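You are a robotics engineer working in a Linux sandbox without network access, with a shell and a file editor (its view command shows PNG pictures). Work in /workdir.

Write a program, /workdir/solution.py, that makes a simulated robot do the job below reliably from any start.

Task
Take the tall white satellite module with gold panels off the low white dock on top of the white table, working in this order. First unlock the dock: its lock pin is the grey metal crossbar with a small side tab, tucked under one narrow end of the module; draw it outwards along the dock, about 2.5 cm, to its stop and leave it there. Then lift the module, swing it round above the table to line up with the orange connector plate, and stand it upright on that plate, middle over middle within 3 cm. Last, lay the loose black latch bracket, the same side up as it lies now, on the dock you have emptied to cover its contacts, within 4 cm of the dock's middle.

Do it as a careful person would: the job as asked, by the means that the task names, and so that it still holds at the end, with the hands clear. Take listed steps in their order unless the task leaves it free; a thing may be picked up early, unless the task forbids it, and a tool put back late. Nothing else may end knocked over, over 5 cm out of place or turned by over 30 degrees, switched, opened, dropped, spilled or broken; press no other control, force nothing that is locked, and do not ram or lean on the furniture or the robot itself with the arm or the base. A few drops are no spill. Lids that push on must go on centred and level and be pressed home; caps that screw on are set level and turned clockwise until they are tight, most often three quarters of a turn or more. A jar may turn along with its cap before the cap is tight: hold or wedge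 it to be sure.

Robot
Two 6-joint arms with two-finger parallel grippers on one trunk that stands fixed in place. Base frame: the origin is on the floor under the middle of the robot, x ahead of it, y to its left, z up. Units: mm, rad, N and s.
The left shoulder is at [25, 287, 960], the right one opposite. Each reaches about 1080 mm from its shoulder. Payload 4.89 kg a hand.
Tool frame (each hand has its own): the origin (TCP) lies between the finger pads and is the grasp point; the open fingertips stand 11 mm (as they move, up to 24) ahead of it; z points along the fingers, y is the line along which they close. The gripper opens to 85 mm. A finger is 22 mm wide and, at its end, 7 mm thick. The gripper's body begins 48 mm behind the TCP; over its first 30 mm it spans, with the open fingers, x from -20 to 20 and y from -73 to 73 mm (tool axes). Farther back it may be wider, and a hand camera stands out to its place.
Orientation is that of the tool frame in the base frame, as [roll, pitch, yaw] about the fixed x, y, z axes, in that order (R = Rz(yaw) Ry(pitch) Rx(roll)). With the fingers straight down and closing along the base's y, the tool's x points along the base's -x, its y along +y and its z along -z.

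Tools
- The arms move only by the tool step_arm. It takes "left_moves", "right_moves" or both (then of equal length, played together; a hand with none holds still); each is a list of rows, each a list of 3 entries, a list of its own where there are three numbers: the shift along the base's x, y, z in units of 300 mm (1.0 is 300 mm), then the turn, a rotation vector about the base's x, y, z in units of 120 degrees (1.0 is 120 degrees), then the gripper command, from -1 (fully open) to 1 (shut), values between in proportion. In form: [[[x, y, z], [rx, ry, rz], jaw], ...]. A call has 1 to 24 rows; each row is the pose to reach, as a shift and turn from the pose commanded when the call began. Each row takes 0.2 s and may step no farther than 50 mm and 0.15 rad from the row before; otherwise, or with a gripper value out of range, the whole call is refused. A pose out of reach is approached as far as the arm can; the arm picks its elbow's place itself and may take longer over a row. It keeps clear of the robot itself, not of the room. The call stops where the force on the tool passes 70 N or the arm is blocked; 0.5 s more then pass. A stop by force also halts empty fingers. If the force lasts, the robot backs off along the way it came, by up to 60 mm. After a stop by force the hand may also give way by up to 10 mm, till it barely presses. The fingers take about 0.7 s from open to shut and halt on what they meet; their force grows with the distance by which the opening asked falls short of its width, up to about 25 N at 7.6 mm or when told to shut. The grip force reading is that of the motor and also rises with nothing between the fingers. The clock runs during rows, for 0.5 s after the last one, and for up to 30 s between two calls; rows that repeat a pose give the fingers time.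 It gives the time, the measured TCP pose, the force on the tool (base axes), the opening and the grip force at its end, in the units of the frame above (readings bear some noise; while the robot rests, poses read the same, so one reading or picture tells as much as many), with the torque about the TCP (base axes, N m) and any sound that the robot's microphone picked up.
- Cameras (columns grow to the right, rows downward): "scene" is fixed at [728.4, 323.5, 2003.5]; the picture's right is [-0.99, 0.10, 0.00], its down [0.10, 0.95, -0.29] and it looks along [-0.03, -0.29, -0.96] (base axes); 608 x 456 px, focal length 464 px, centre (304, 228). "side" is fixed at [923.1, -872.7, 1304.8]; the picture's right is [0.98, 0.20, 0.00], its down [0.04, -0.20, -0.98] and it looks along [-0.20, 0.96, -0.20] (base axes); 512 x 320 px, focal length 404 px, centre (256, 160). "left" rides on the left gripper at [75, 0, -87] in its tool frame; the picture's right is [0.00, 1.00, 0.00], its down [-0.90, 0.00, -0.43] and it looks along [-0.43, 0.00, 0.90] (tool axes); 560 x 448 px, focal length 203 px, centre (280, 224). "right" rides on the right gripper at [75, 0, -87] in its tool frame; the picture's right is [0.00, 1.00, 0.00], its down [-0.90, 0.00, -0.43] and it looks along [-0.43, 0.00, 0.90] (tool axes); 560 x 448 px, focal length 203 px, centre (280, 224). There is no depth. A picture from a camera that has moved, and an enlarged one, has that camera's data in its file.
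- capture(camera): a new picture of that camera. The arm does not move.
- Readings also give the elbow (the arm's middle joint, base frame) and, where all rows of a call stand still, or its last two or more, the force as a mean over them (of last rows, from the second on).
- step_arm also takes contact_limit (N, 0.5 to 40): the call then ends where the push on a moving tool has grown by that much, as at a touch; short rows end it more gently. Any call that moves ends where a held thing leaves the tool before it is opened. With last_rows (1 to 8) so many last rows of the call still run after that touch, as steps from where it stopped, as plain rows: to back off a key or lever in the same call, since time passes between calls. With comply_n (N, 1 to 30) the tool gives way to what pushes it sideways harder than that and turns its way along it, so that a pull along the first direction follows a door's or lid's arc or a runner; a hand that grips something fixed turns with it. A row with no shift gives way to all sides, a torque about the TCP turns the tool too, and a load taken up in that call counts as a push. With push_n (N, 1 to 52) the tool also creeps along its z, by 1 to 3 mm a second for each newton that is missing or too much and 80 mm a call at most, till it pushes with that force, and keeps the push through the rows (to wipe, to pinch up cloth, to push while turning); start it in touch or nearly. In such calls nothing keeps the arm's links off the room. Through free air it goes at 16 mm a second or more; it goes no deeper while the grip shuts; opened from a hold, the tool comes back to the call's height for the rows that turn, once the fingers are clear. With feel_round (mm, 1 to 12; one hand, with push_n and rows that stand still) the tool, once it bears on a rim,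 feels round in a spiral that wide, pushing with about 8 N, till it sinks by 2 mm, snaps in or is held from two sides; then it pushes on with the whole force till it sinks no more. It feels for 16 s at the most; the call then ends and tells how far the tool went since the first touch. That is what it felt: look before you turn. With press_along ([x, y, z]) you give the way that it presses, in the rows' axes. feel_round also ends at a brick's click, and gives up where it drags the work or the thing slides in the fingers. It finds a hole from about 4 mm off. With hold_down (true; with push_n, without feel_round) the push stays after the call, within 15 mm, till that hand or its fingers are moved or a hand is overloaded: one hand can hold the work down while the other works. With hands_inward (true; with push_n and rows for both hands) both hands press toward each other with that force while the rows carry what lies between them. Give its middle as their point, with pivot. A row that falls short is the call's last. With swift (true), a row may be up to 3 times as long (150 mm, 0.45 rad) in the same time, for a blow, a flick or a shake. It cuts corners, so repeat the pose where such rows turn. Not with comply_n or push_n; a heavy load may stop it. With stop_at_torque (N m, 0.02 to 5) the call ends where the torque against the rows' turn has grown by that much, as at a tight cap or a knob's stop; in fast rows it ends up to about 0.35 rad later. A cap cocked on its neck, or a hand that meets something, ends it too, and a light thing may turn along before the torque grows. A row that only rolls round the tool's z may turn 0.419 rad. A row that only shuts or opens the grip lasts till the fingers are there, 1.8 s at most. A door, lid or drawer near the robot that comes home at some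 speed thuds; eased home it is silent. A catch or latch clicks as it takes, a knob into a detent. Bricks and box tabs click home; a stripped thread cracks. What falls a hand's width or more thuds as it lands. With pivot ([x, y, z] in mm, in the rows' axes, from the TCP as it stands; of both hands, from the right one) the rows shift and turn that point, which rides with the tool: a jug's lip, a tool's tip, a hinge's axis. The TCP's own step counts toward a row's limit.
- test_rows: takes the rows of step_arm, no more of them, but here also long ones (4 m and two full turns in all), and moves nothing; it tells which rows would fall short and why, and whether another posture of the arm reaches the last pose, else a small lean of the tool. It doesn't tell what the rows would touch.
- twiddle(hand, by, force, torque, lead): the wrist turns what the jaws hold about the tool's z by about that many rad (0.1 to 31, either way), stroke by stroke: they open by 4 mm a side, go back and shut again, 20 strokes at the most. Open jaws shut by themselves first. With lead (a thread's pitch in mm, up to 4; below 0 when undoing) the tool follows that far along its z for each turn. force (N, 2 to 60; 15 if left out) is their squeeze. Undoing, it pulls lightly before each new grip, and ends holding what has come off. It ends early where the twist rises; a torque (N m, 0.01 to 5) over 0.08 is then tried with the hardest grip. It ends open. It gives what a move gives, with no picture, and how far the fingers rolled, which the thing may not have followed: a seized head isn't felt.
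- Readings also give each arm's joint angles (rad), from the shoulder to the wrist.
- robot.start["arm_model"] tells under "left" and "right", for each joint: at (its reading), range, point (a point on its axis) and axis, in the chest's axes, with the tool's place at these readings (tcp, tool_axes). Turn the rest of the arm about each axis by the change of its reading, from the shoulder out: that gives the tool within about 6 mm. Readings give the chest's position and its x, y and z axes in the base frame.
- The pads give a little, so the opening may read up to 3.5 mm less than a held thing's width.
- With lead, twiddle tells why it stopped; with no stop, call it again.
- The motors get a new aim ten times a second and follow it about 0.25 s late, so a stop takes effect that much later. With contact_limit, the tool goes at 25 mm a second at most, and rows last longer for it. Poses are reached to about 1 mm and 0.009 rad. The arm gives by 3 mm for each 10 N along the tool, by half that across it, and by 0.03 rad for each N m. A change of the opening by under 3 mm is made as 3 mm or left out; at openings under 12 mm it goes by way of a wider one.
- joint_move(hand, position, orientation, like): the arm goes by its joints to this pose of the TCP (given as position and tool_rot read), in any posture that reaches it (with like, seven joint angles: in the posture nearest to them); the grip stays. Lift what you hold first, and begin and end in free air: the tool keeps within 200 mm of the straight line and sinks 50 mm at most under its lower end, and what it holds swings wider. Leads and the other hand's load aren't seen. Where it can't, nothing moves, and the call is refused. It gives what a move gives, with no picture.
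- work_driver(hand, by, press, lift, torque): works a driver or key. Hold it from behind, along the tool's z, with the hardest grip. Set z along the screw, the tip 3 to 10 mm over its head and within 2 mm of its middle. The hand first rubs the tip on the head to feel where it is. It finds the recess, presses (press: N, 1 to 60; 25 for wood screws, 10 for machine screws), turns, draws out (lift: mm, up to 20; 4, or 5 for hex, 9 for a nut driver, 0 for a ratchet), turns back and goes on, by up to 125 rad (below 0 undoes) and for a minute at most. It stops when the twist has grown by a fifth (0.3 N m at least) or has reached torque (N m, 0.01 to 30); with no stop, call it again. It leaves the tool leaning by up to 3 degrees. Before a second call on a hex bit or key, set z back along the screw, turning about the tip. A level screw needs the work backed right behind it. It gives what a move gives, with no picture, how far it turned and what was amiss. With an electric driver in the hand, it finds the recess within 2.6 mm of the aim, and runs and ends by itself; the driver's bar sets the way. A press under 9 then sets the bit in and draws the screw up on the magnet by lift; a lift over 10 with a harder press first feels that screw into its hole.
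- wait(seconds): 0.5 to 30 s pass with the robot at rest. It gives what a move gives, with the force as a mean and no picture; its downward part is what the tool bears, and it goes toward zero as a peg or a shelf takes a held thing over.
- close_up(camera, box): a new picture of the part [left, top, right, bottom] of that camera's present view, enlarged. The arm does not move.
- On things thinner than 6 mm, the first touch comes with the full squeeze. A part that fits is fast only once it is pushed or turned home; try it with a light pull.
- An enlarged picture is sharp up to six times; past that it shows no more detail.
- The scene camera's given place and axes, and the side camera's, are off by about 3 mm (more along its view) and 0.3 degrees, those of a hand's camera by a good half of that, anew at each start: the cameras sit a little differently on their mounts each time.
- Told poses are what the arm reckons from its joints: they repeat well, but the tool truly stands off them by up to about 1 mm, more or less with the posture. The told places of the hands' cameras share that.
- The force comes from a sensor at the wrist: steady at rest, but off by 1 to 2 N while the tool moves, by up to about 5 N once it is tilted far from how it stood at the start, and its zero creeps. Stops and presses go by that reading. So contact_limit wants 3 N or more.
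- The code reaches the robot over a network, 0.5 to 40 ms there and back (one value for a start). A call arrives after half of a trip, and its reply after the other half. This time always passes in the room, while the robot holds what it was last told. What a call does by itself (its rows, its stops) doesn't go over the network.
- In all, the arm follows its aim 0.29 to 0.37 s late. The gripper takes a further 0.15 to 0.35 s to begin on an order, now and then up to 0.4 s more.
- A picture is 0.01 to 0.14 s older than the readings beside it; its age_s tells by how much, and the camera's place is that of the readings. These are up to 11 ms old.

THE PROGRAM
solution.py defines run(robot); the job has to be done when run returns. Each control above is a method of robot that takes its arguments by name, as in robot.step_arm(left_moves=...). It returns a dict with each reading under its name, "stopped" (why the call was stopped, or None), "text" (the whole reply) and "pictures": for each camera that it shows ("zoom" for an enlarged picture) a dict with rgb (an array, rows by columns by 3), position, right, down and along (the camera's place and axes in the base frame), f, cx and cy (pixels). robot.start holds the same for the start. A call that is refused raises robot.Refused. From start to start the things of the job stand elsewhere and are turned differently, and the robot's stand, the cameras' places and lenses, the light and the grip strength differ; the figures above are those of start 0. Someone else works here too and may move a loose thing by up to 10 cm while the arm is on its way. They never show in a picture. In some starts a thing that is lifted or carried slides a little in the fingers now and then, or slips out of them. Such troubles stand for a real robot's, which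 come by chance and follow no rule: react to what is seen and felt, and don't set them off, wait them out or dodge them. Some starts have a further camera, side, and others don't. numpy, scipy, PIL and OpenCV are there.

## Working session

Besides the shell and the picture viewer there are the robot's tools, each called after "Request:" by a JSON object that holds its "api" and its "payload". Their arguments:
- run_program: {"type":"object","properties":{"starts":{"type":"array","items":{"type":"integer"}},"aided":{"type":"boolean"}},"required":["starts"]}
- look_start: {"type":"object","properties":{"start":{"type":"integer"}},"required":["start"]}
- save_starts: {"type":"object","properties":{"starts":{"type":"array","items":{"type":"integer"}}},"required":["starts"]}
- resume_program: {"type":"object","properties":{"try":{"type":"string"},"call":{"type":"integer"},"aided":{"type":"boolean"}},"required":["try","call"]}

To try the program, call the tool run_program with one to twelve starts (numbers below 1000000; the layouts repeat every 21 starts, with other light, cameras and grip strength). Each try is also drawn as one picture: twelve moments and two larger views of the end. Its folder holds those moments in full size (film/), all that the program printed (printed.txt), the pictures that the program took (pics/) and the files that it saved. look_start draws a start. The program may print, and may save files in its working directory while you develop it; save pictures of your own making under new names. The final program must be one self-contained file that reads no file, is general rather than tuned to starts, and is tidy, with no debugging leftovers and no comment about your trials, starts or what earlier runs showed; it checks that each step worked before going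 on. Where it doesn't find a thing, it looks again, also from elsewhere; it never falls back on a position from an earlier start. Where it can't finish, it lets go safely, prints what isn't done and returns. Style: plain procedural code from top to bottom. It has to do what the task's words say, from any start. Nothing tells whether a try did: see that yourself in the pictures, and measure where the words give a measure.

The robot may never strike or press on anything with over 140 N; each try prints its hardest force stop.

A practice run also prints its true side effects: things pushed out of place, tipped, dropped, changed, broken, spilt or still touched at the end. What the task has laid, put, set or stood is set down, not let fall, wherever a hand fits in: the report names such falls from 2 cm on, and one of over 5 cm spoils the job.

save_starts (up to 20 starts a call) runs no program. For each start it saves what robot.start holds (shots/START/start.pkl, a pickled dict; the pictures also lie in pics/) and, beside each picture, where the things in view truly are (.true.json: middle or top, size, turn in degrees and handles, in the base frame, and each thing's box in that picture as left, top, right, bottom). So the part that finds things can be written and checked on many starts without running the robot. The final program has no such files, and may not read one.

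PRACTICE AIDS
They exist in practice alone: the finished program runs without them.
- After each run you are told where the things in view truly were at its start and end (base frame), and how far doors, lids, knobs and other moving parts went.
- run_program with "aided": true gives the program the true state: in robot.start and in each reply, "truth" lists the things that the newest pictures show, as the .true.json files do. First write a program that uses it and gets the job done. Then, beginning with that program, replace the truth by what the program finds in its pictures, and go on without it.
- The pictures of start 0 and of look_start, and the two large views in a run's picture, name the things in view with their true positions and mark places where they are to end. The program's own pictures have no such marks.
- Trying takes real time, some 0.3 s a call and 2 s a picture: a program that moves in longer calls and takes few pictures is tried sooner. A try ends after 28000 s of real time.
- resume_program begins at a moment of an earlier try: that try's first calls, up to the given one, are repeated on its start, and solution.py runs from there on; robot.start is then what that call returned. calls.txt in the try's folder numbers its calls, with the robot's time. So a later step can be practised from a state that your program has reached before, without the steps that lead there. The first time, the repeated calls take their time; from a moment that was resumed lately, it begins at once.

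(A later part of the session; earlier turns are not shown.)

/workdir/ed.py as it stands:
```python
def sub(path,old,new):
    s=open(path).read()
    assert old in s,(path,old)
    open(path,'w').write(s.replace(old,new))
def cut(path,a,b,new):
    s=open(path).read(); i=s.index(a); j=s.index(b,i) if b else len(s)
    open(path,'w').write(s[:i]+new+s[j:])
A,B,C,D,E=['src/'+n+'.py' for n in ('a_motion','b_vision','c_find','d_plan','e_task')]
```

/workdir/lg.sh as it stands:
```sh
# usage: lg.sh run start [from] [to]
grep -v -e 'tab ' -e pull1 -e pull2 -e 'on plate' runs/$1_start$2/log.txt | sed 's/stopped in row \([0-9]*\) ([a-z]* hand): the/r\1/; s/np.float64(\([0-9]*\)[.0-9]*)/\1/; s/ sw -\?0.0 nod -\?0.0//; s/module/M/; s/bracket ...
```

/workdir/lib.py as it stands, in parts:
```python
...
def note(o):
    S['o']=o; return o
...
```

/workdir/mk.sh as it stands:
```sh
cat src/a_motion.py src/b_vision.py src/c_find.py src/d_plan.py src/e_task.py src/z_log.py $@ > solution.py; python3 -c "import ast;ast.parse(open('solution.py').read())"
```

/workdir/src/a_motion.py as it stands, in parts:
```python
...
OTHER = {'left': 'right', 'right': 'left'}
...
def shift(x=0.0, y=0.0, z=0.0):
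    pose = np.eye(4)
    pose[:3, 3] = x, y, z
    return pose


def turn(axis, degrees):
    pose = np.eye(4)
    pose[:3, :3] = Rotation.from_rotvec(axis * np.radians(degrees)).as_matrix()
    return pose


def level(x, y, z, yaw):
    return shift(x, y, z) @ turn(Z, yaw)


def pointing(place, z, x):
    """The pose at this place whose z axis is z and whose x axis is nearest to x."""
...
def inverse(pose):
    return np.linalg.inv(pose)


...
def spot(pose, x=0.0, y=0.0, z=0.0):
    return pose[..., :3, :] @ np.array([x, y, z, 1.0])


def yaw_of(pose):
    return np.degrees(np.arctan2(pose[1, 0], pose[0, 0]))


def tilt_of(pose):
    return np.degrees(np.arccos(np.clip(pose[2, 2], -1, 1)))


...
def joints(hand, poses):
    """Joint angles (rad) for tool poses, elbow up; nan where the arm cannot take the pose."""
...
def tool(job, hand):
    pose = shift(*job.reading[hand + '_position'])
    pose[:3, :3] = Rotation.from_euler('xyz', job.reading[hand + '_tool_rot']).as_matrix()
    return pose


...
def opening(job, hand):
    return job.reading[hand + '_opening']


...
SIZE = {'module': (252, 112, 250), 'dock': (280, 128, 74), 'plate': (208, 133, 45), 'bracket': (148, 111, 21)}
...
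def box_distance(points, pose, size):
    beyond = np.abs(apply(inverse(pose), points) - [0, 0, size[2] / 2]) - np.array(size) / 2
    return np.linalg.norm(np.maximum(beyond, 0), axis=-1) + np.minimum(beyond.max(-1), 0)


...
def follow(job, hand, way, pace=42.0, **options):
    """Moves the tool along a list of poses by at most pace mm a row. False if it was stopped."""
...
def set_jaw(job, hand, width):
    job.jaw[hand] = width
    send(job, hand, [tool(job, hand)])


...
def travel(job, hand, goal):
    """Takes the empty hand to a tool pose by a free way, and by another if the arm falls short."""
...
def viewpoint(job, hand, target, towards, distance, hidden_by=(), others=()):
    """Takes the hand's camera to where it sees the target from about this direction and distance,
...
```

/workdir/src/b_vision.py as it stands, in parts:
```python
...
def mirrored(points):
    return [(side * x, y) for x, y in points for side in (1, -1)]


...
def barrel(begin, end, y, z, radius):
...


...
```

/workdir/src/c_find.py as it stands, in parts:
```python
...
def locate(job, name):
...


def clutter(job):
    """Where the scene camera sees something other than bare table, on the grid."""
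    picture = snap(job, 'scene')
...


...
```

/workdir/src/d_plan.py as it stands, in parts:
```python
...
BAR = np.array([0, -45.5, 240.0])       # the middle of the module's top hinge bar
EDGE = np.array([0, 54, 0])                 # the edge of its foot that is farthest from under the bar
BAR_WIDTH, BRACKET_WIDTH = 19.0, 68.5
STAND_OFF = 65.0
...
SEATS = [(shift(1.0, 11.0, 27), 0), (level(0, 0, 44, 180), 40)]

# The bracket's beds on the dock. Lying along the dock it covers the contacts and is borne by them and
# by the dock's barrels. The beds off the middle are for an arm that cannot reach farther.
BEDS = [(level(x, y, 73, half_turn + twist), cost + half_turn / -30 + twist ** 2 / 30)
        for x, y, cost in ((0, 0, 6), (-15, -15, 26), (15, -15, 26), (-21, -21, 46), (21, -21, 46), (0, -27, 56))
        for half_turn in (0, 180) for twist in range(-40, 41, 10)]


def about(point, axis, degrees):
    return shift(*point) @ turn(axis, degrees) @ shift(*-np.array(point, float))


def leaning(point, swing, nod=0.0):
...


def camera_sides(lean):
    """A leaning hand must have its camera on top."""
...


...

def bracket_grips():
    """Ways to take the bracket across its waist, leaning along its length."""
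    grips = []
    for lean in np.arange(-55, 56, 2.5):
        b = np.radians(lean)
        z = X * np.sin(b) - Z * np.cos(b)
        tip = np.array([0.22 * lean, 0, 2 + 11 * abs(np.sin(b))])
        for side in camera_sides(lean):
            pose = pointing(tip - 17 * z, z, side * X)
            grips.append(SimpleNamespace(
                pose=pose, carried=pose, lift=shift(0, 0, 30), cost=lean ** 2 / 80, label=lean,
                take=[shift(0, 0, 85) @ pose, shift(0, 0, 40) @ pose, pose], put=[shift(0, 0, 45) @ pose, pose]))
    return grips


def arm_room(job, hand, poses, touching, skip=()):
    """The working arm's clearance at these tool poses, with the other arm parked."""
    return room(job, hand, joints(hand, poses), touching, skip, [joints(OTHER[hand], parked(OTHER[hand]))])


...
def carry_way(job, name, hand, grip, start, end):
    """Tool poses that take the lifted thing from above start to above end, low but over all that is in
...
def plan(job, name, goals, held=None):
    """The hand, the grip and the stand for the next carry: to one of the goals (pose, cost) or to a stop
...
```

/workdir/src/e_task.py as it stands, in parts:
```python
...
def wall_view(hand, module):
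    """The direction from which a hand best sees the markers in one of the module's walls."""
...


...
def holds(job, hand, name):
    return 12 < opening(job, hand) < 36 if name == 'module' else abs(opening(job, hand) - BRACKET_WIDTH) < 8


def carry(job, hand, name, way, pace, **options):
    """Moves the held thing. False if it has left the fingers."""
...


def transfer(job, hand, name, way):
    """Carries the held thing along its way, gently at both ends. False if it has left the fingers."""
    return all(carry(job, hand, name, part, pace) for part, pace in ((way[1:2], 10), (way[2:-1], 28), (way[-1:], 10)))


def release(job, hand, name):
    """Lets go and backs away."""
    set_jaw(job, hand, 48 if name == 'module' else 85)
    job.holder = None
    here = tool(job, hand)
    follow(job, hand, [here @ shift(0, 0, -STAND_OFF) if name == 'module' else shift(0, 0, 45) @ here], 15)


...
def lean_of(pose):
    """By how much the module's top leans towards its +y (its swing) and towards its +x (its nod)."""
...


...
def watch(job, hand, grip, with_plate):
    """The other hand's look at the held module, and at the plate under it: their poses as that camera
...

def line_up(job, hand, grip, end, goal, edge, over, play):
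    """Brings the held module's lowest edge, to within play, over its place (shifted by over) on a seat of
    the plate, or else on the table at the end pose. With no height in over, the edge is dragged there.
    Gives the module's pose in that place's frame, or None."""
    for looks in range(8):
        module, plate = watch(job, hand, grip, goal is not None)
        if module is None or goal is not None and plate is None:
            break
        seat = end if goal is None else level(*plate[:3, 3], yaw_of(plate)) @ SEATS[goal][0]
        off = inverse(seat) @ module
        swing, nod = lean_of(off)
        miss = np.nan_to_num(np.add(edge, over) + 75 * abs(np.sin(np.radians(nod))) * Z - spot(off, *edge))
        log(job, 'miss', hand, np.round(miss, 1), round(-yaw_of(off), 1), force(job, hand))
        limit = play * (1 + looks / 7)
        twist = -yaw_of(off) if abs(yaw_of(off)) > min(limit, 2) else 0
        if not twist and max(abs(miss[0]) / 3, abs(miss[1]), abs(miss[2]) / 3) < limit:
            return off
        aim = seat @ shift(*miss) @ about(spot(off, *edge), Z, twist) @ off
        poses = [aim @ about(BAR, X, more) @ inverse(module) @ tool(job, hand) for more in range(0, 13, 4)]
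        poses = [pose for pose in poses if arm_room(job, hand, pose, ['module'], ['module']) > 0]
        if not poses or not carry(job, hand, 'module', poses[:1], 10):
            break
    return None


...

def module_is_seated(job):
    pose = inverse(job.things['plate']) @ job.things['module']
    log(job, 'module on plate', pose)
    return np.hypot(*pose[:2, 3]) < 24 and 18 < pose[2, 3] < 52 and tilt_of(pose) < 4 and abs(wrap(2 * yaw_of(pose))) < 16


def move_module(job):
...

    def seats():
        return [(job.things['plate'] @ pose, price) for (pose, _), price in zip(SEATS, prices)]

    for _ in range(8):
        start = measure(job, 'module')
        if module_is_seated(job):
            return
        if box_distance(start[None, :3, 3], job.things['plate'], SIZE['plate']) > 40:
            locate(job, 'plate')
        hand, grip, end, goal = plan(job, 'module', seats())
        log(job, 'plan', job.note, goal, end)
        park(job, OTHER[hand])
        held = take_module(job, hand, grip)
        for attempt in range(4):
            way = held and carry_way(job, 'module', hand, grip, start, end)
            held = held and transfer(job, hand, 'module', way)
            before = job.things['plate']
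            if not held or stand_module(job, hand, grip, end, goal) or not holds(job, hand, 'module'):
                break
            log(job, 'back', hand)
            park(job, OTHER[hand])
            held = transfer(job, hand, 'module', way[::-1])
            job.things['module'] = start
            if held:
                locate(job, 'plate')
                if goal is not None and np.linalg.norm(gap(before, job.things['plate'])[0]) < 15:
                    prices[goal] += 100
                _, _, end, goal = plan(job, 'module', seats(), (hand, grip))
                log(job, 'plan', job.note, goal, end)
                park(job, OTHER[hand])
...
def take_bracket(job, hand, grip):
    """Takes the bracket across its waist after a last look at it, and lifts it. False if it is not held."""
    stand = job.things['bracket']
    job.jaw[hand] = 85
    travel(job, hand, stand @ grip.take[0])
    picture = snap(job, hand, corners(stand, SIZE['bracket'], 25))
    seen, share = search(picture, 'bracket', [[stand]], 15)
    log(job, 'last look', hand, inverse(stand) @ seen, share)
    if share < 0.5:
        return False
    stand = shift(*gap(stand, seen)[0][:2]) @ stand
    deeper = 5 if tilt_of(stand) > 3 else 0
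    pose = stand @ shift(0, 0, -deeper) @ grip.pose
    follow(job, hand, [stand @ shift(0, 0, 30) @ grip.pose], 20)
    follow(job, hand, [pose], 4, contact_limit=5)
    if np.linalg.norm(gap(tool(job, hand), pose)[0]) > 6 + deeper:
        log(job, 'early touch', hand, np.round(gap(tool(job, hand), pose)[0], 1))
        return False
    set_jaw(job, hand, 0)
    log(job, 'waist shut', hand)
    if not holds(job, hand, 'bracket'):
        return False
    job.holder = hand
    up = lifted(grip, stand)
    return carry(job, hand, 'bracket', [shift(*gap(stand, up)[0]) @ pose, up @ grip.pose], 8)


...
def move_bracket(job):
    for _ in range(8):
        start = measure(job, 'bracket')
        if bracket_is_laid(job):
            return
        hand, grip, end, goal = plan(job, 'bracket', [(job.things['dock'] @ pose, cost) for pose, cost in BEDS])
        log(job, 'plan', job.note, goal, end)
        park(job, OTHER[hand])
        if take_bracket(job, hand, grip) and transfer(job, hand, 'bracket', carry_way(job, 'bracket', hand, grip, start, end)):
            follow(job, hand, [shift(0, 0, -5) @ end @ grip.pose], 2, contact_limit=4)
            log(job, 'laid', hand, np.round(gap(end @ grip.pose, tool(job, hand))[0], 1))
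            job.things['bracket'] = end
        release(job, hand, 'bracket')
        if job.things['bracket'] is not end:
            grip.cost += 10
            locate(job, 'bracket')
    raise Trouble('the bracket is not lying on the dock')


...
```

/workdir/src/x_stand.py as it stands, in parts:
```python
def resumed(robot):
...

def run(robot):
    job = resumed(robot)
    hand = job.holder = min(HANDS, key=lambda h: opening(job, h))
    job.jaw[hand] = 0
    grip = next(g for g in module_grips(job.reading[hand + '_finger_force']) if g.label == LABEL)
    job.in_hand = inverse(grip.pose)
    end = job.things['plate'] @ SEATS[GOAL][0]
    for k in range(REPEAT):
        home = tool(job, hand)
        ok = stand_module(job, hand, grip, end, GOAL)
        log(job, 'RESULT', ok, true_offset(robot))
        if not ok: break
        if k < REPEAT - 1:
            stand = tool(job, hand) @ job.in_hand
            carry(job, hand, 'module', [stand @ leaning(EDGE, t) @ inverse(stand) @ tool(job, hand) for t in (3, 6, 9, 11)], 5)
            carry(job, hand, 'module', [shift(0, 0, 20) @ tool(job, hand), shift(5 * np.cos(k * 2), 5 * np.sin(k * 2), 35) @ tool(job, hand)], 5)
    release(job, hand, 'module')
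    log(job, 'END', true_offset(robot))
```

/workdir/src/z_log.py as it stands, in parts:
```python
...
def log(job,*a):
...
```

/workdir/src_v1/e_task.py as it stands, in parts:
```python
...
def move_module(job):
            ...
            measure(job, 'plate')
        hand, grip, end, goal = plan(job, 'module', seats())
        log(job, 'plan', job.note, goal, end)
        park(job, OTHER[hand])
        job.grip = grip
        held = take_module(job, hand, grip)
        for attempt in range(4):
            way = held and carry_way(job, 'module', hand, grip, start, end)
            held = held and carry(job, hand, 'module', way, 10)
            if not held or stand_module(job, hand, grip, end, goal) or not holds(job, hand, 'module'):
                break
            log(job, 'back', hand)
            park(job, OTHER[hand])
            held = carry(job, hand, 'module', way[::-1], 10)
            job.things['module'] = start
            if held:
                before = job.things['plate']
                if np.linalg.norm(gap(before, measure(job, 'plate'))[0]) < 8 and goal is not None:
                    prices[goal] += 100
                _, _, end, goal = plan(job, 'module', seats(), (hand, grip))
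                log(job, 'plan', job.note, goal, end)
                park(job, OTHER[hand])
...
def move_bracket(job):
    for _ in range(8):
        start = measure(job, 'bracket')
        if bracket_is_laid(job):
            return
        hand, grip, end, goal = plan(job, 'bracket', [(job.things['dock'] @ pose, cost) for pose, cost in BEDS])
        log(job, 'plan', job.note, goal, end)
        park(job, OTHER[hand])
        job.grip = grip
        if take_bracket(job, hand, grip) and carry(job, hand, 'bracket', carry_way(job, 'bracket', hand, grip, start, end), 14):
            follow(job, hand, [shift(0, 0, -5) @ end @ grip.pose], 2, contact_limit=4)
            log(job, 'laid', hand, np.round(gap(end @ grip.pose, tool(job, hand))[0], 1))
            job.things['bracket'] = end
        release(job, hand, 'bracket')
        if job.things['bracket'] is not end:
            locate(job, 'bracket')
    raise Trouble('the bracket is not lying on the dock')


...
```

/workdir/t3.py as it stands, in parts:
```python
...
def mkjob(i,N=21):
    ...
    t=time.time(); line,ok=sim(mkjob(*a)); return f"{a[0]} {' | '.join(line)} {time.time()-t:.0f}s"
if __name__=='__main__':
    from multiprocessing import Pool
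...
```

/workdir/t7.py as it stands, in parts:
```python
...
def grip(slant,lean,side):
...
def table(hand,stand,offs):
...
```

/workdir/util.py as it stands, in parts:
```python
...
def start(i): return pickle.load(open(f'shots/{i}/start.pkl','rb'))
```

Request:
{"api": "resume_program", "payload": {"try": "054_start350", "call": 72, "aided": true}}

```text
start 350: the program ran to its end; ended at 261 s after 73 calls; force stops 0; side effects: module tipped; module was dropped, not set down; satellite module was let fall 8 cm into its place; picture: runs/058_start350/film.png
truly, at the start (base frame, mm): corner dock lock pin middle [860.0, -600.0, 985.0], slid to 26.0 (shut 0.0, open 26.0); satellite module middle [893.0, -542.0, 1100.0], turned -107.0 degrees; spare connector plate middle [853.0, 0.0, 942.0], turned 137.0 degrees; small latch bracket middle [682.0, -434.0, 930.0], turned 137.0 degrees; corner dock middle [893.0, -542.0, 956.0], turned -107.0 degrees
truly, at the end (base frame, mm): corner dock lock pin middle [852.0, -625.0, 985.0], slid to -0.0 (shut 0.0, open 26.0); satellite module middle [755.0, -74.0, 1003.0], turned -18.0 degrees; spare connector plate middle [851.0, -5.0, 942.0], turned 136.0 degrees; small latch bracket middle [682.0, -434.0, 930.0], turned 137.0 degrees; corner dock middle [893.0, -542.0, 956.0], turned -107.0 degrees
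truly, parts that move: corner dock lock pin slides from 0 (shut) to 26 (open) mm: 26 at the start, -0 to 26 on the way, -0 at the end
```

```bash
cd /workdir && sh lg.sh 058 350 | grep -v 'watch plate' | sed 's/| F.*//; s/watch M L \[[-0-9.]* [-0-9.]* /[/; s/slid.*\]//'
```

```text
175s [1009.6 yaw -43.7 sw 15.5 nod -2.5] 1.00  4.90
175s miss L [-12.4  23.4 -15.4] 0.90 [ -0.2  -0.3 -14. ] 
177s [994.3 yaw -43.7 sw 15.4 nod -2.4] 1.00  4.90
177s miss L [ 0.7 -0.8 -0.1] 0.80 [ -0.6  -0.4 -13.6] 
182s touch L -1.30 [  0.   -0.1 -12.1] 
182s [980.7 yaw -43.5 sw 15.8 nod -2.3] 0.92  5.40
182s edge L [-1.1  7.7  1.4] 
186s rolled L [-1.8  1.5 -7.6] 
186s [967.5 yaw -43.0 sw 2.4 nod 0.3] 1.00  4.90
186s beyond L 7.80 [-1.8  1.5 -7.6] 
188s [966.8 yaw -42.9 sw 2.0 nod 0.0] 1.00  4.80
188s beyond L 7.00 [-0.4  1.3 -8.8] 
189s [965.9 yaw -43.1 sw 2.0 nod -0.1] 0.96  4.70
189s beyond L 4.70 [  0.3   1.8 -10.6] 
191s [966.2 yaw -43.6 sw 1.7 nod 0.1] 1.00  4.30
191s beyond L 0.10 [ -0.1   0.4 -10.1] 
192s rolled L [ 0.5  0.9 -8.1] 
194s [965.3 yaw -43.8 sw -0.0 nod -0.2] 1.00  4.20
194s stood L [-1.8 -0.7 0.7 yaw -1.0 sw -0.0 nod -0.2] 
194s RESULT True (array([ -1.4,   0. , 147. ]), 0, -1.0, [853.0, 0.0, 942.0])
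201s [1008.3 yaw -44.8 sw 16.8 nod -1.2] 0.85  9.80
201s miss L [ -7.9  30.7 -14.7] 2.10 [ -0.6   0.3 -14.6] 
204s [994.4 yaw -41.5 sw 16.8 nod -1.0] 0.98  9.90
204s miss L [ 1.3 -0.6 -1.2] -1.30 [ -0.6   0.8 -14.5] 
209s touch L -1.00 [ -0.1   0.7 -13.7] 
209s [980.1 yaw -42.4 sw 16.9 nod -1.0] 0.90  10.30
209s edge L [-1.3  7.9  0.1] 
213s rolled L [-0.8  1.3 -8.3] 
213s [967.1 yaw -41.4 sw 2.4 nod -0.0] 1.00  10.20
213s beyond L 7.40 [-0.8  1.3 -8.3] 
215s [967.0 yaw -41.2 sw 1.7 nod 0.0] 1.00  9.50
215s beyond L 6.60 [  0.8   2.3 -10.5] 
217s [966.5 yaw -41.6 sw 2.1 nod -0.0] 1.00  9.80
217s beyond L 3.20 [ -0.1   1.5 -10.9] 
218s [966.8 yaw -41.5 sw 2.0 nod -0.2] 1.00  9.60
218s beyond L -0.20 [ -0.1   1.7 -11.3] 
220s rolled L [-0.2  1.7 -8.5] 
222s [964.8 yaw -42.1 sw 0.5 nod -0.2] 1.00  9.90
222s stood L [0.3 -1.2 0.4 yaw 0.6 sw 0.5 nod -0.2] 
222s RESULT True (array([ -0.7,   0.7, 147. ]), 0, 1.0, [853.0, -1.0, 942.0])
228s [1010.8 yaw -43.3 sw 21.8 nod -1.4] 0.98  20.50
228s miss L [ -1.3  53.8 -12.9] 0.50 [ -0.4   0.3 -14.5] 
231s [997.7 yaw -43.5 sw 21.7 nod -1.4] 1.00  20.40
231s miss L [-0.4 -0.9  0.4] 0.70 [ -0.4   0.2 -14.5] 
237s touch L -1.60 [  0.1   0.4 -14.1] 
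237s [984.2 yaw -42.6 sw 21.6 nod -0.8] 0.94  20.50
237s edge L [-2.6  9.1 -0.1] 
241s rolled L [-1.1  2.7 -4.6] 
241s [968.1 yaw -41.6 sw 3.1 nod 0.0] 1.00  20.90
241s beyond L 6.80 [-1.1  2.7 -4.6] 
243s [967.0 yaw -41.6 sw 2.6 nod -0.0] 0.96  20.40
243s beyond L 6.40 [ 0.6  1.9 -6.9] 
244s [966.7 yaw -41.5 sw 2.1 nod 0.0] 1.00  20.00
244s beyond L 6.00 [ 1.   3.1 -8.9] 
246s [966.3 yaw -41.5 sw 2.1 nod -0.0] 0.98  19.70
246s beyond L 2.90 [ 1.5  2.6 -9.9] 
248s [966.9 yaw -41.4 sw 1.8 nod -0.1] 1.00  19.30
248s beyond L -0.20 [  0.9   2.7 -10.5] 
249s rolled L [ 0.   2.9 -8.9] 
251s [965.1 yaw -41.9 sw -0.1 nod 0.0] 1.00  19.40
251s stood L [-2.5 0.5 0.7 yaw 0.9 sw -0.1 nod 0.0] 
251s RESULT True (array([ -2.1,   0.8, 147. ]), 0, 1.0, [853.0, -1.0, 942.0])
256s    !! L 17.40 r5 held thing left the tool; the commanded pose is now the measured one [0.46 0.73 0.62 2.04 2.01 2.54] 
256s [1011.1 yaw -37.5 sw 6.1 nod 9.5] 0.27  15.40
256s RESULT False (array([-70. , -95.3,  61. ]), 79, 26.0, [851.0, -5.0, 942.0])
262s END (array([-70. , -95.3,  61. ]), 79, 26.0, [851.0, -5.0, 942.0])
```

```bash
cd /workdir && sh lg.sh 054 351 | awk -F's ' '$1>470' | cut -c1-150; for r in 041_start330 049_start351 048_start336; do [ -d runs/$r ] && echo $r && grep -e 'waist' -e laid -e 'bracket on' runs/$r/log.txt | cut -c1-120; done
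```

```text
474s inspect M L [933.4 353.8 962.8 yaw -139.6 sw 0.3 nod 0.2] 1.00
482s inspect B R [811.4 -115.4 917.7 yaw 178.2 sw -0.0 nod -0.4] 0.84
482s B on dock [-3.7 -233.6 0.0 yaw -74.8]
482s plan (56, [('r', np.float64(-37.5))]) 38 [1015.1 -197.1 993.0 yaw -127.0]
496s last look R [-1.3 0.8 -1.0 yaw -0.1] 0.85 | F[-1, 0, 1] op 85.3 N 0.2 
502s waist shut R | F[-1, 0, 1] op 68.0 N 24.4 
505s    !! R 0.40 r4 held thing L the tool; the commanded pose is now the measured one [ 0.27  0.56  1.51  2.71  1.74 -2.9 ] | F[-1, 0, 0] op 53.2 N 1
517s sighting B scene [810.0 -120.4 920.0 yaw 177.9] 1.00
524s inspect B R [804.1 -121.0 917.7 yaw 177.8 sw -0.0 nod -0.4] 0.87
524s B on dock [3.8 -238.9 0.0 yaw -75.2]
524s plan (66, [('r', np.float64(-37.5))]) 38 [1015.1 -197.1 993.0 yaw -127.0]
544s last look R [-1.4 0.8 -1.1 yaw -0.1 sw -0.0 nod -0.1] 0.88 | F[-1, 0, 1] op 85.3 N 0.0 
550s waist shut R | F[-1, 0, 1] op 68.0 N 25.5 
556s    !! R 10.60 r11 held thing L the tool; the commanded pose is now the measured one [ 0.31  0.42  1.7   2.55  2.07 -2.34] | F[-1, 0, 0] op 0.0 N 
564s sighting B scene [715.4 -204.5 920.0 yaw 155.9] 0.89
570s inspect B R [709.3 -205.1 916.8 yaw 155.8 sw 0.0 nod -0.1] 0.83
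570s B on dock [112.0 -305.1 0.0 yaw -97.2]
570s plan (38, [('r', np.float64(45.0))]) 11 [1033.8 -187.2 993.0 yaw 53.0]
580s last look R [0.2 -1.7 -0.4 yaw -0.3] 0.68 | F[0, -1, 1] op 84.8 N 0.0 
586s waist shut R | F[0, -2, 0] op 68.0 N 24.8 
594s    !! R 82.90 r16 held thing L the tool; the commanded pose is now the measured one [-0.09  1.    0.56  1.61  0.78  1.64] | F[0, -1, 2] op 0.0 N 
603s sighting B scene [902.1 -186.9 920.0 yaw 86.0] 0.98
610s inspect B R [895.6 -187.6 917.1 yaw 85.9 sw -0.2 nod -0.0] 0.86
610s B on dock [40.8 -132.0 0.0 yaw -167.1]
610s STOPPED no arm can move the B where it has to go
041_start330
189s bracket on dock [21.5 -236.9 0.0 yaw -73.8 sw -0.0 nod -0.0]
204s waist shut right | F[-1, 0, 2] op 68.0 N 23.9 
242s laid right [ 0.3 -0.1  0.2] | F[-1, 3, 2] op 68.0 N 24.3 stopped in row 11 (right hand): the forc
249s bracket on dock [16.4 -11.7 73.0 yaw -30.8 sw -0.0 nod -0.0]
049_start351
048_start336
176s bracket on dock [106.7 -203.9 0.0 yaw 163.7 sw -0.0 nod -0.0]
193s waist shut right | F[-1, 0, 2] op 68.0 N 40.9 
202s laid right [ 0.4 -0.3  0.8] | F[-1, 1, 4] op 68.0 N 40.4 stopped in row 11 (right hand): the forc
208s bracket on dock [2.1 1.8 73.0 yaw 170.1 sw -0.0 nod -0.0]
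```

```bash
cd /workdir && for d in runs/0[3-5]*_start*; do [ -f $d/log.txt ] || continue; n=$(awk '/ plan /{t=($0 ~ /np.float|, -?[0-9]+\)\]/ && $0 !~ /\([0-9]+, -?[0-9]+, [0-9]+/)?"B":"M"} /bar shut|waist shut/{t0=$1+0; t=($0 ~ /waist/)?"B":"M"} /held thing left/{printf "%s@%d ", t, $1-t0}' $d/log.txt); [ -n "$n" ] && echo -n "${d#runs/0}: $n| "; done
```

```text
31_start327: B@14 | 32_start320: B@10 | 32_start322: B@2 B@2 B@4 B@2 B@1 B@10 | 34_start329: M@6 | 34_start330: M@13 | 34_start331: M@6 | 36_start190: M@134 M@195 | 38_start330: M@51 M@19 | 38_start331: M@4 | 38_start334: B@13 B@4 B@8 | 41_start330: M@15 | 48_start342: B@9 | 48_start343: B@5 | 48_start345: B@1 B@4 | 49_start339: B@3 | 49_start350: M@10 | 49_start351: M@10 | 49_start353: M@7 | 49_start354: M@9 M@10 | 49_start372: M@4 | 54_start330: M@12 M@87 | 54_start344: M@36 | 54_start348: M@67 M@5 | 54_start350: M@35 M@52 | 54_start351: M@3 M@92 M@38 B@3 B@6 B@8 | 54_start353: M@4 | 54_start354: B@7 | 54_start358: M@4 | 54_start359: B@4 | 54_start361: M@11 | 56_start350: @268 | 58_start350: @256 | 
```

```bash
cd /workdir && python3 - <<'EOF'
from ed import *
cut(E,'def transfer(','def release(','')
sub(E,"held = held and transfer(job, hand, 'module', way)","held = held and carry(job, hand, 'module', way, 10)")
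sub(E,"held = transfer(job, hand, 'module', way[::-1])","held = carry(job, hand, 'module', way[::-1], 10)")
sub(E,"transfer(job, hand, 'bracket', carry_way(job, 'bracket', hand, grip, start, end))","carry(job, hand, 'bracket', carry_way(job, 'bracket', hand, grip, start, end), 14)")
cut(E,'def line_up(','def module_is_seated','''def look_at_seat(job, hand, grip, end, goal):
    """The held module's pose in the frame of its seat on the plate, or else of its end pose on the table."""
    module, plate = watch(job, hand, grip, goal is not None)
    if module is None or goal is not None and plate is None:
        return None
    return inverse(end if goal is None else level(*plate[:3, 3], yaw_of(plate)) @ SEATS[goal][0]) @ module


def line_up(job, hand, grip, end, goal, edge, over, play):
    """Brings the held module's lowest edge over its place, shifted by over, to within play.
    Gives the module's pose in that place's frame, or None."""
    for looks in range(8):
        off = look_at_seat(job, hand, grip, end, goal)
        if off is None:
            break
        miss = np.add(edge, over) + 75 * abs(off[2, 0]) * Z - spot(off, *edge)
        log(job, 'miss', hand, np.round(miss, 1), round(-yaw_of(off), 1))
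        limit = play * (1 + looks / 7)
        twist = -yaw_of(off) if abs(yaw_of(off)) > 0.6 * limit else 0
        if not twist and np.all(np.abs(miss) < limit * np.array([1.5, 1, 3])):
            return off
        aim = tool(job, hand) @ job.in_hand @ inverse(off) @ shift(*miss) @ about(spot(off, *edge), Z, twist) @ off
        poses = [aim @ about(BAR, X, more) @ inverse(job.in_hand) for more in range(0, 13, 4)]
        poses = [pose for pose in poses if arm_room(job, hand, pose, ['module'], ['module']) > 0]
        if not poses or not carry(job, hand, 'module', poses[:1], 10):
            break
    return None


def roll(job, hand, edge, rest=0.0):
    """Rolls the module about the edge it has landed on till it leans by rest. Gives the way the hand went."""
    here = tool(job, hand)
    module = here @ job.in_hand
    swing, nod = lean_of(module)
    pivot = np.add(edge, [75 * np.sign(nod), 0, 0])
    leans = np.linspace((swing, nod), (min(swing, rest) if rest else 0, 0), 9)
    rolls = [module @ inverse(leaning(pivot, swing, nod)) @ leaning(pivot, *lean) @ inverse(module) for lean in leans]
    way, bar = np.array(rolls) @ here, spot(module, *BAR)
    if arm_room(job, hand, np.array([*way, way[-1] @ shift(0, 0, -STAND_OFF)]), ['module'], ['module']).min() < 0:
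        way = [shift(*spot(roll, *bar) - bar) @ here for roll in rolls]
        log(job, 'plain roll')
    follow(job, hand, way, 6)
    log(job, 'rolled', hand)
    return list(way)


def draw_in(job, hand, grip, seat):
    """Drags the landed edge in till the module is over the middle of its seat. Gives the way the hand went."""
    way = []
    for _ in range(7):
        module = watch(job, hand, grip, False)[0]
        beyond = 0 if module is None else spot(inverse(seat) @ module, *EDGE)[1] - EDGE[1] - 0.6
        log(job, 'beyond', hand, round(beyond, 1))
        if beyond < 0.8:
            break
        way.append(shift(*-min(beyond, 3.5) * seat[:3, 1]) @ tool(job, hand))
        follow(job, hand, way[-1:], 1.5)
    return way


def hand_over_weight(job, hand):
    follow(job, hand, [shift(0, 0, -7) @ tool(job, hand)], 1, contact_limit=9)


def stand_module(job, hand, grip, end, goal):
    """Stands the hovering module at its end pose, on a seat of the plate or on the table, under the other
    hand's eye. It hangs aslant, so it is landed on its lowest edge and rolled upright. On the plate's
    round barrels that edge lands beyond the crest and is drawn in when nearly upright. False if that fails."""
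    edge, aside, height, play = {None: (EDGE, 0, 14, 4), 0: ((0, 42, 0), 0, 27, 1.5), 1: (EDGE, 6, 12, 1.5)}[goal]
    job.things['module'] = tool(job, hand) @ job.in_hand
    ahead = joints(hand, end @ np.array(grip.put))
    if not viewpoint(job, OTHER[hand], spot(end, 0, 0, 120), wall_view(OTHER[hand], end), 430, others=ahead):
        log(job, 'no viewpoint')
        return False
    for along in (0, 2.5, -2.5, 5, -5):
        off = line_up(job, hand, grip, end, goal, edge, (along, aside, height), play)
        if off is None:
            return False
        way = [tool(job, hand)]
        seat = way[0] @ job.in_hand @ inverse(off)
        drop = spot(off, *edge)[2] - 75 * abs(off[2, 0])
        if follow(job, hand, [shift(0, 0, 5 - drop) @ way[0]], 2, contact_limit=4):
            follow(job, hand, [shift(0, 0, -8 - drop) @ way[0]], 0.7, contact_limit=3)
        log(job, 'touch', hand, round(tool(job, hand)[2, 3] - way[0][2, 3] + drop, 1))
        if way[0][2, 3] - tool(job, hand)[2, 3] > drop - 7 and watch(job, hand, grip, False)[0] is not None:
            if goal == 1:
                way += roll(job, hand, edge, 2.5) + draw_in(job, hand, grip, seat)
            way += roll(job, hand, edge)
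            hand_over_weight(job, hand)
            module = watch(job, hand, grip, False)[0]
            off = None if module is None else inverse(seat) @ module
            log(job, 'stood', hand, off)
            if off is not None and tilt_of(off) < 4 and abs(off[2, 3]) < 7 and (goal != 1 or abs(off[1, 3]) < 2.5):
                job.things['module'] = end
                return True
        if not holds(job, hand, 'module') or not carry(job, hand, 'module', way[::-1], 6):
            return False
    return False


''')
sub(E,"""        if box_distance(start[None, :3, 3], job.things['plate'], SIZE['plate']) > 40:
            locate(job, 'plate')
""","""        plate_in_view = box_distance(start[None, :3, 3], job.things['plate'], SIZE['plate']) > 40
        if plate_in_view:
            locate(job, 'plate')
""")
sub(E,"""                locate(job, 'plate')
                if goal""","""                if plate_in_view:
                    locate(job, 'plate')
                if goal""")
# barrel grips
cut(D,'def bracket_grips','def arm_room','''def bracket_grips():
    """Ways to take the bracket: across its waist, leaning along its length, or else by the ends of a barrel."""
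    waist = [(np.eye(4), WAIST_WIDTH, 17, lean, 0) for lean in np.arange(-55, 56, 2.5)]
    barrels = [(level(x, y, 0, 90), BARREL_LENGTH, 23.5, lean, 70) for x, y in mirrored([(55, 49), (36, -49)]) for lean in range(-30, 31, 10)]
    grips = []
    for frame, width, ahead, lean, cost in waist + barrels:
        b = np.radians(lean)
        z = X * np.sin(b) - Z * np.cos(b)
        tip = np.array([0.2 * lean, 0, 2 + 11 * abs(np.sin(b))])
        for side in camera_sides(lean):
            pose = frame @ pointing(tip - ahead * z, z, side * X)
            grips.append(SimpleNamespace(
                pose=pose, carried=pose, lift=shift(0, 0, 30), cost=cost + lean ** 2 / 80, width=width,
                label=(float(lean), int(frame[0, 3])),
                take=[shift(0, 0, 85) @ pose, shift(0, 0, 40) @ pose, pose], put=[shift(0, 0, 45) @ pose, pose]))
    return grips


''')
sub(D,"BAR_WIDTH, BRACKET_WIDTH = 19.0, 68.5","BAR_WIDTH, WAIST_WIDTH, BARREL_LENGTH = 19.0, 68.5, 21.3")
sub(E,"""    return 12 < opening(job, hand) < 36 if name == 'module' else abs(opening(job, hand) - BRACKET_WIDTH) < 8""",
"""    return 12 < opening(job, hand) < 36 if name == 'module' else abs(opening(job, hand) - job.width) < 8""")
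sub(E,"""    job.jaw[hand] = 85
    travel(job, hand, stand @ grip.take[0])""","""    job.jaw[hand], job.width = min(grip.width + 20, 85), grip.width
    travel(job, hand, stand @ grip.take[0])""")
sub(E,"set_jaw(job, hand, 48 if name == 'module' else 85)","set_jaw(job, hand, 48 if name == 'module' else min(job.width + 20, 85))")
EOF
python3 - <<'EOF'
s=open('/workdir/src/x_stand.py').read()
open('/workdir/src/x_res.py','w').write(s[:s.index('def run(')])
open('/workdir/src/x_br.py','w').write('''
def run(robot):
    job = resumed(robot)
    job.grips = {'bracket': bracket_grips()}
    clutter(job)
    try: move_bracket(job)
    except Trouble as t: log(job, 'STOPPED', t)
''')
EOF
tail -8 runs/054_start351/calls.txt; sh mk.sh src/x_res.py src/x_br.py
```

```text
257 603.1 s step_arm
258 603.1 s capture
259 603.6 s close_up
260 603.6 s close_up
261 603.6 s close_up
262 609.7 s step_arm
263 609.7 s close_up
264 620.0 s step_arm
```

Request:
{"api": "resume_program", "payload": {"try": "054_start351", "call": 258, "aided": true}}

```text
start 351: the program ran to its end; ended at 645 s after 21 calls; force stops 0; side effects: none; picture: runs/059_start351/film.png
truly, at the start (base frame, mm): corner dock lock pin middle [1001.0, -246.0, 985.0], slid to 26.0 (shut 0.0, open 26.0); satellite module middle [1034.0, -189.0, 1100.0], turned -107.0 degrees; spare connector plate middle [942.0, 349.0, 942.0], turned 40.0 degrees; small latch bracket middle [812.0, -115.0, 930.0], turned 178.0 degrees; corner dock middle [1034.0, -189.0, 956.0], turned -107.0 degrees
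truly, at the end (base frame, mm): corner dock lock pin middle [993.0, -271.0, 985.0], slid to -0.0 (shut 0.0, open 26.0); satellite module middle [934.0, 353.0, 1089.0], turned -140.0 degrees; spare connector plate middle [935.0, 355.0, 942.0], turned 40.0 degrees; small latch bracket middle [1038.0, -187.0, 1005.0], turned 70.0 degrees; corner dock middle [1034.0, -189.0, 956.0], turned -107.0 degrees; corner dock contact block middle [1034.0, -189.0, 984.0], slid to -0.0 (shut 0.0, open 3.0)
truly, parts that move: corner dock lock pin slides from 0 (shut) to 26 (open) mm: 26 at the start, -0 to 26 on the way, -0 at the end; corner dock contact block slides from 0 (shut) to 3 (open) mm: -0 at the start, -0 to 1.5 on the way, -0 at the end
```

```bash
cd /workdir && sh lg.sh 059 351 | cut -c1-150; cat runs/059_start351/printed.txt | tail -5
```

```text
609s inspect B R [895.4 -187.4 917.0 yaw 85.9 sw -0.2 nod -0.0] 0.84
609s B on dock [39.0 -133.0 0.0 yaw -167.1]
609s plan (75, [('r', (-20.0, -55))]) 13 [1034.0 -189.0 993.0 yaw 73.0]
620s last look R [1.3 -0.3 -1.3 yaw 0.1 sw -0.2 nod -0.1] 0.99 | F[-1, 0, 0] op 41.2 N 0.0 
626s waist shut R | F[-1, 0, 1] op 22.0 N 24.4 
634s laid R [0.3 0.1 0.9] | F[0, 0, 2] op 22.0 N 24.4 r11 forc
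645s inspect B R [1037.4 -188.4 993.5 yaw 70.3 sw -0.2 nod 0.0] 0.69
645s B on dock [-1.6 3.1 73.0 yaw 177.3]
```

View /workdir/runs/059_start351/film.png

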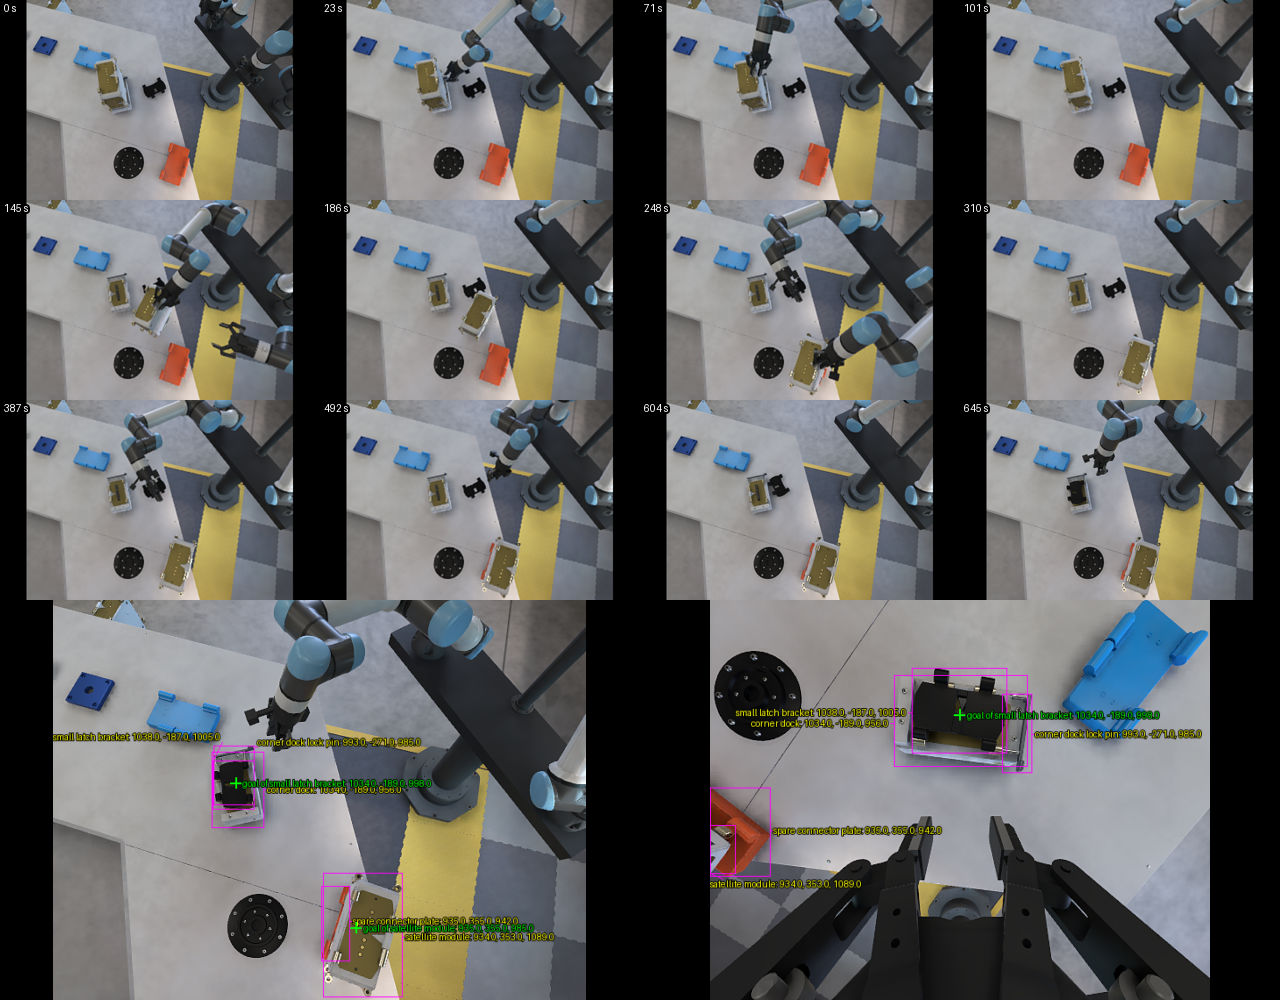

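```bash
cd /workdir && python3 - <<'EOF'
from ed import *
sub(D,"23.5, lean, 70)","23.5, lean, 25)")
cut(D,"# The bracket's beds on the dock.","def about(","""# The bracket's beds on the dock. Lying along the dock it covers the contacts and is borne by them and
# by the dock's barrels. The beds off the middle are for an arm that cannot reach farther.
BEDS = [(level(0, y, 73, half_turn + twist), 2 * abs(y) + (180 - half_turn) / 30 + twist ** 2 / 20)
        for y in (0, -15) for half_turn in (0, 180) for twist in range(-30, 31, 10)]


""")
EOF
sh mk.sh; cat vz.py | head -12; cat > t17.py <<'EOF'
from t3 import *
def one2(a):
    i,seed=a; t=time.time(); job=mkjob(i,25); r=np.random.default_rng(seed*100+i)
    job.things['dock']=job.things['dock']@level(*r.normal(size=2)*3.5,0,r.normal()*0.6)
    job.things['module']=job.things['plate']@SEATS[0][0]
    if seed>1:
        a=r.uniform(0,6.28); d=r.uniform(0,100)
        job.things['bracket']=shift(d*np.cos(a),d*np.sin(a))@job.things['bracket']@turn(Z,r.uniform(-30,30))
    line=[]
    for leg in range(3):
        try: hand,grip,end,goal=plan(job,'bracket',[(job.things['dock']@p,c) for p,c in BEDS])
        except Trouble as e: line.append('NO'); break
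        rel=inverse(job.things['dock'])@end
        line.append(f"{hand[0]}{grip.label} c{job.note[0]:.0f}->({rel[0,3]:.0f},{rel[1,3]:.0f},{yaw_of(rel):.0f})")
        job.things['bracket']=end
        if goal is not None: break
    return f"{i} {' | '.join(line)} {time.time()-t:.0f}s"
if __name__=='__main__':
    from multiprocessing import Pool
    for l in Pool().map(one2,[(i,s) for i in eval(sys.argv[1]) for s in eval(sys.argv[2])]): print(l.replace(', ',','))
EOF
OMP_NUM_THREADS=1 python3 t17.py 'range(21)' [1]
```

```text
from solution import *
import solution as S
from PIL import Image
import util,pickle,glob
def draw(p,name,pose,shapes=None,span=2):
    im=p['rgb'].copy()
    pts,n,seen,found=edges(p,name,pose,span); px=project(p,apply(pose,pts))
    miss=np.abs(dot(px-seen,n))
    for a,f,m in zip(px,found,miss):
        cv2.circle(im,tuple(int(v) for v in np.round(a*8)),10,(0,255,0) if f and m<max(1,.8*scale(p,pose)) else (255,255,0) if f else (255,0,255),-1,cv2.LINE_AA,3)
    return im
def views():
0 r(32.5,0) c18->(0,0,170) 6s
1 l(-35.0,0) c20->(0,-0,-170) 7s
2 r(10.0,0) c1->(0,0,180) 5s
3 r(20.0,36) c41->(0,0,10) 7s
4 r(7.5,0) c1->(0,0,180) 8s
5 l(0.0,0) c0->(0,0,180) 4s
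6 r(7.5,0) c1->(-0,0,180) 5s
7 r(0.0,0) c0->(0,0,180) 7s
8 l(0.0,55) c25->(0,0,180) 6s
9 r(0.0,0) c0->(0,0,180) 6s
10 r(20.0,36) c36->(0,0,0) 5s
11 l(0.0,0) c0->(0,0,180) 5s
12 r(2.5,0) c0->(-0,0,180) 7s
13 r(0.0,0) c0->(0,-0,180) 8s
14 r(0.0,0) c0->(-0,0,180) 10s
15 r(-20.0,-55) c30->(-0,0,180) 8s
16 r(2.5,0) c0->(-0,-0,180) 8s
17 r(0.0,0) c0->(-0,0,180) 10s
18 l(0.0,0) c0->(0,0,180) 6s
19 l(-10.0,55) c26->(-0,0,180) 7s
20 r(7.5,0) c1->(0,0,180) 7s
```

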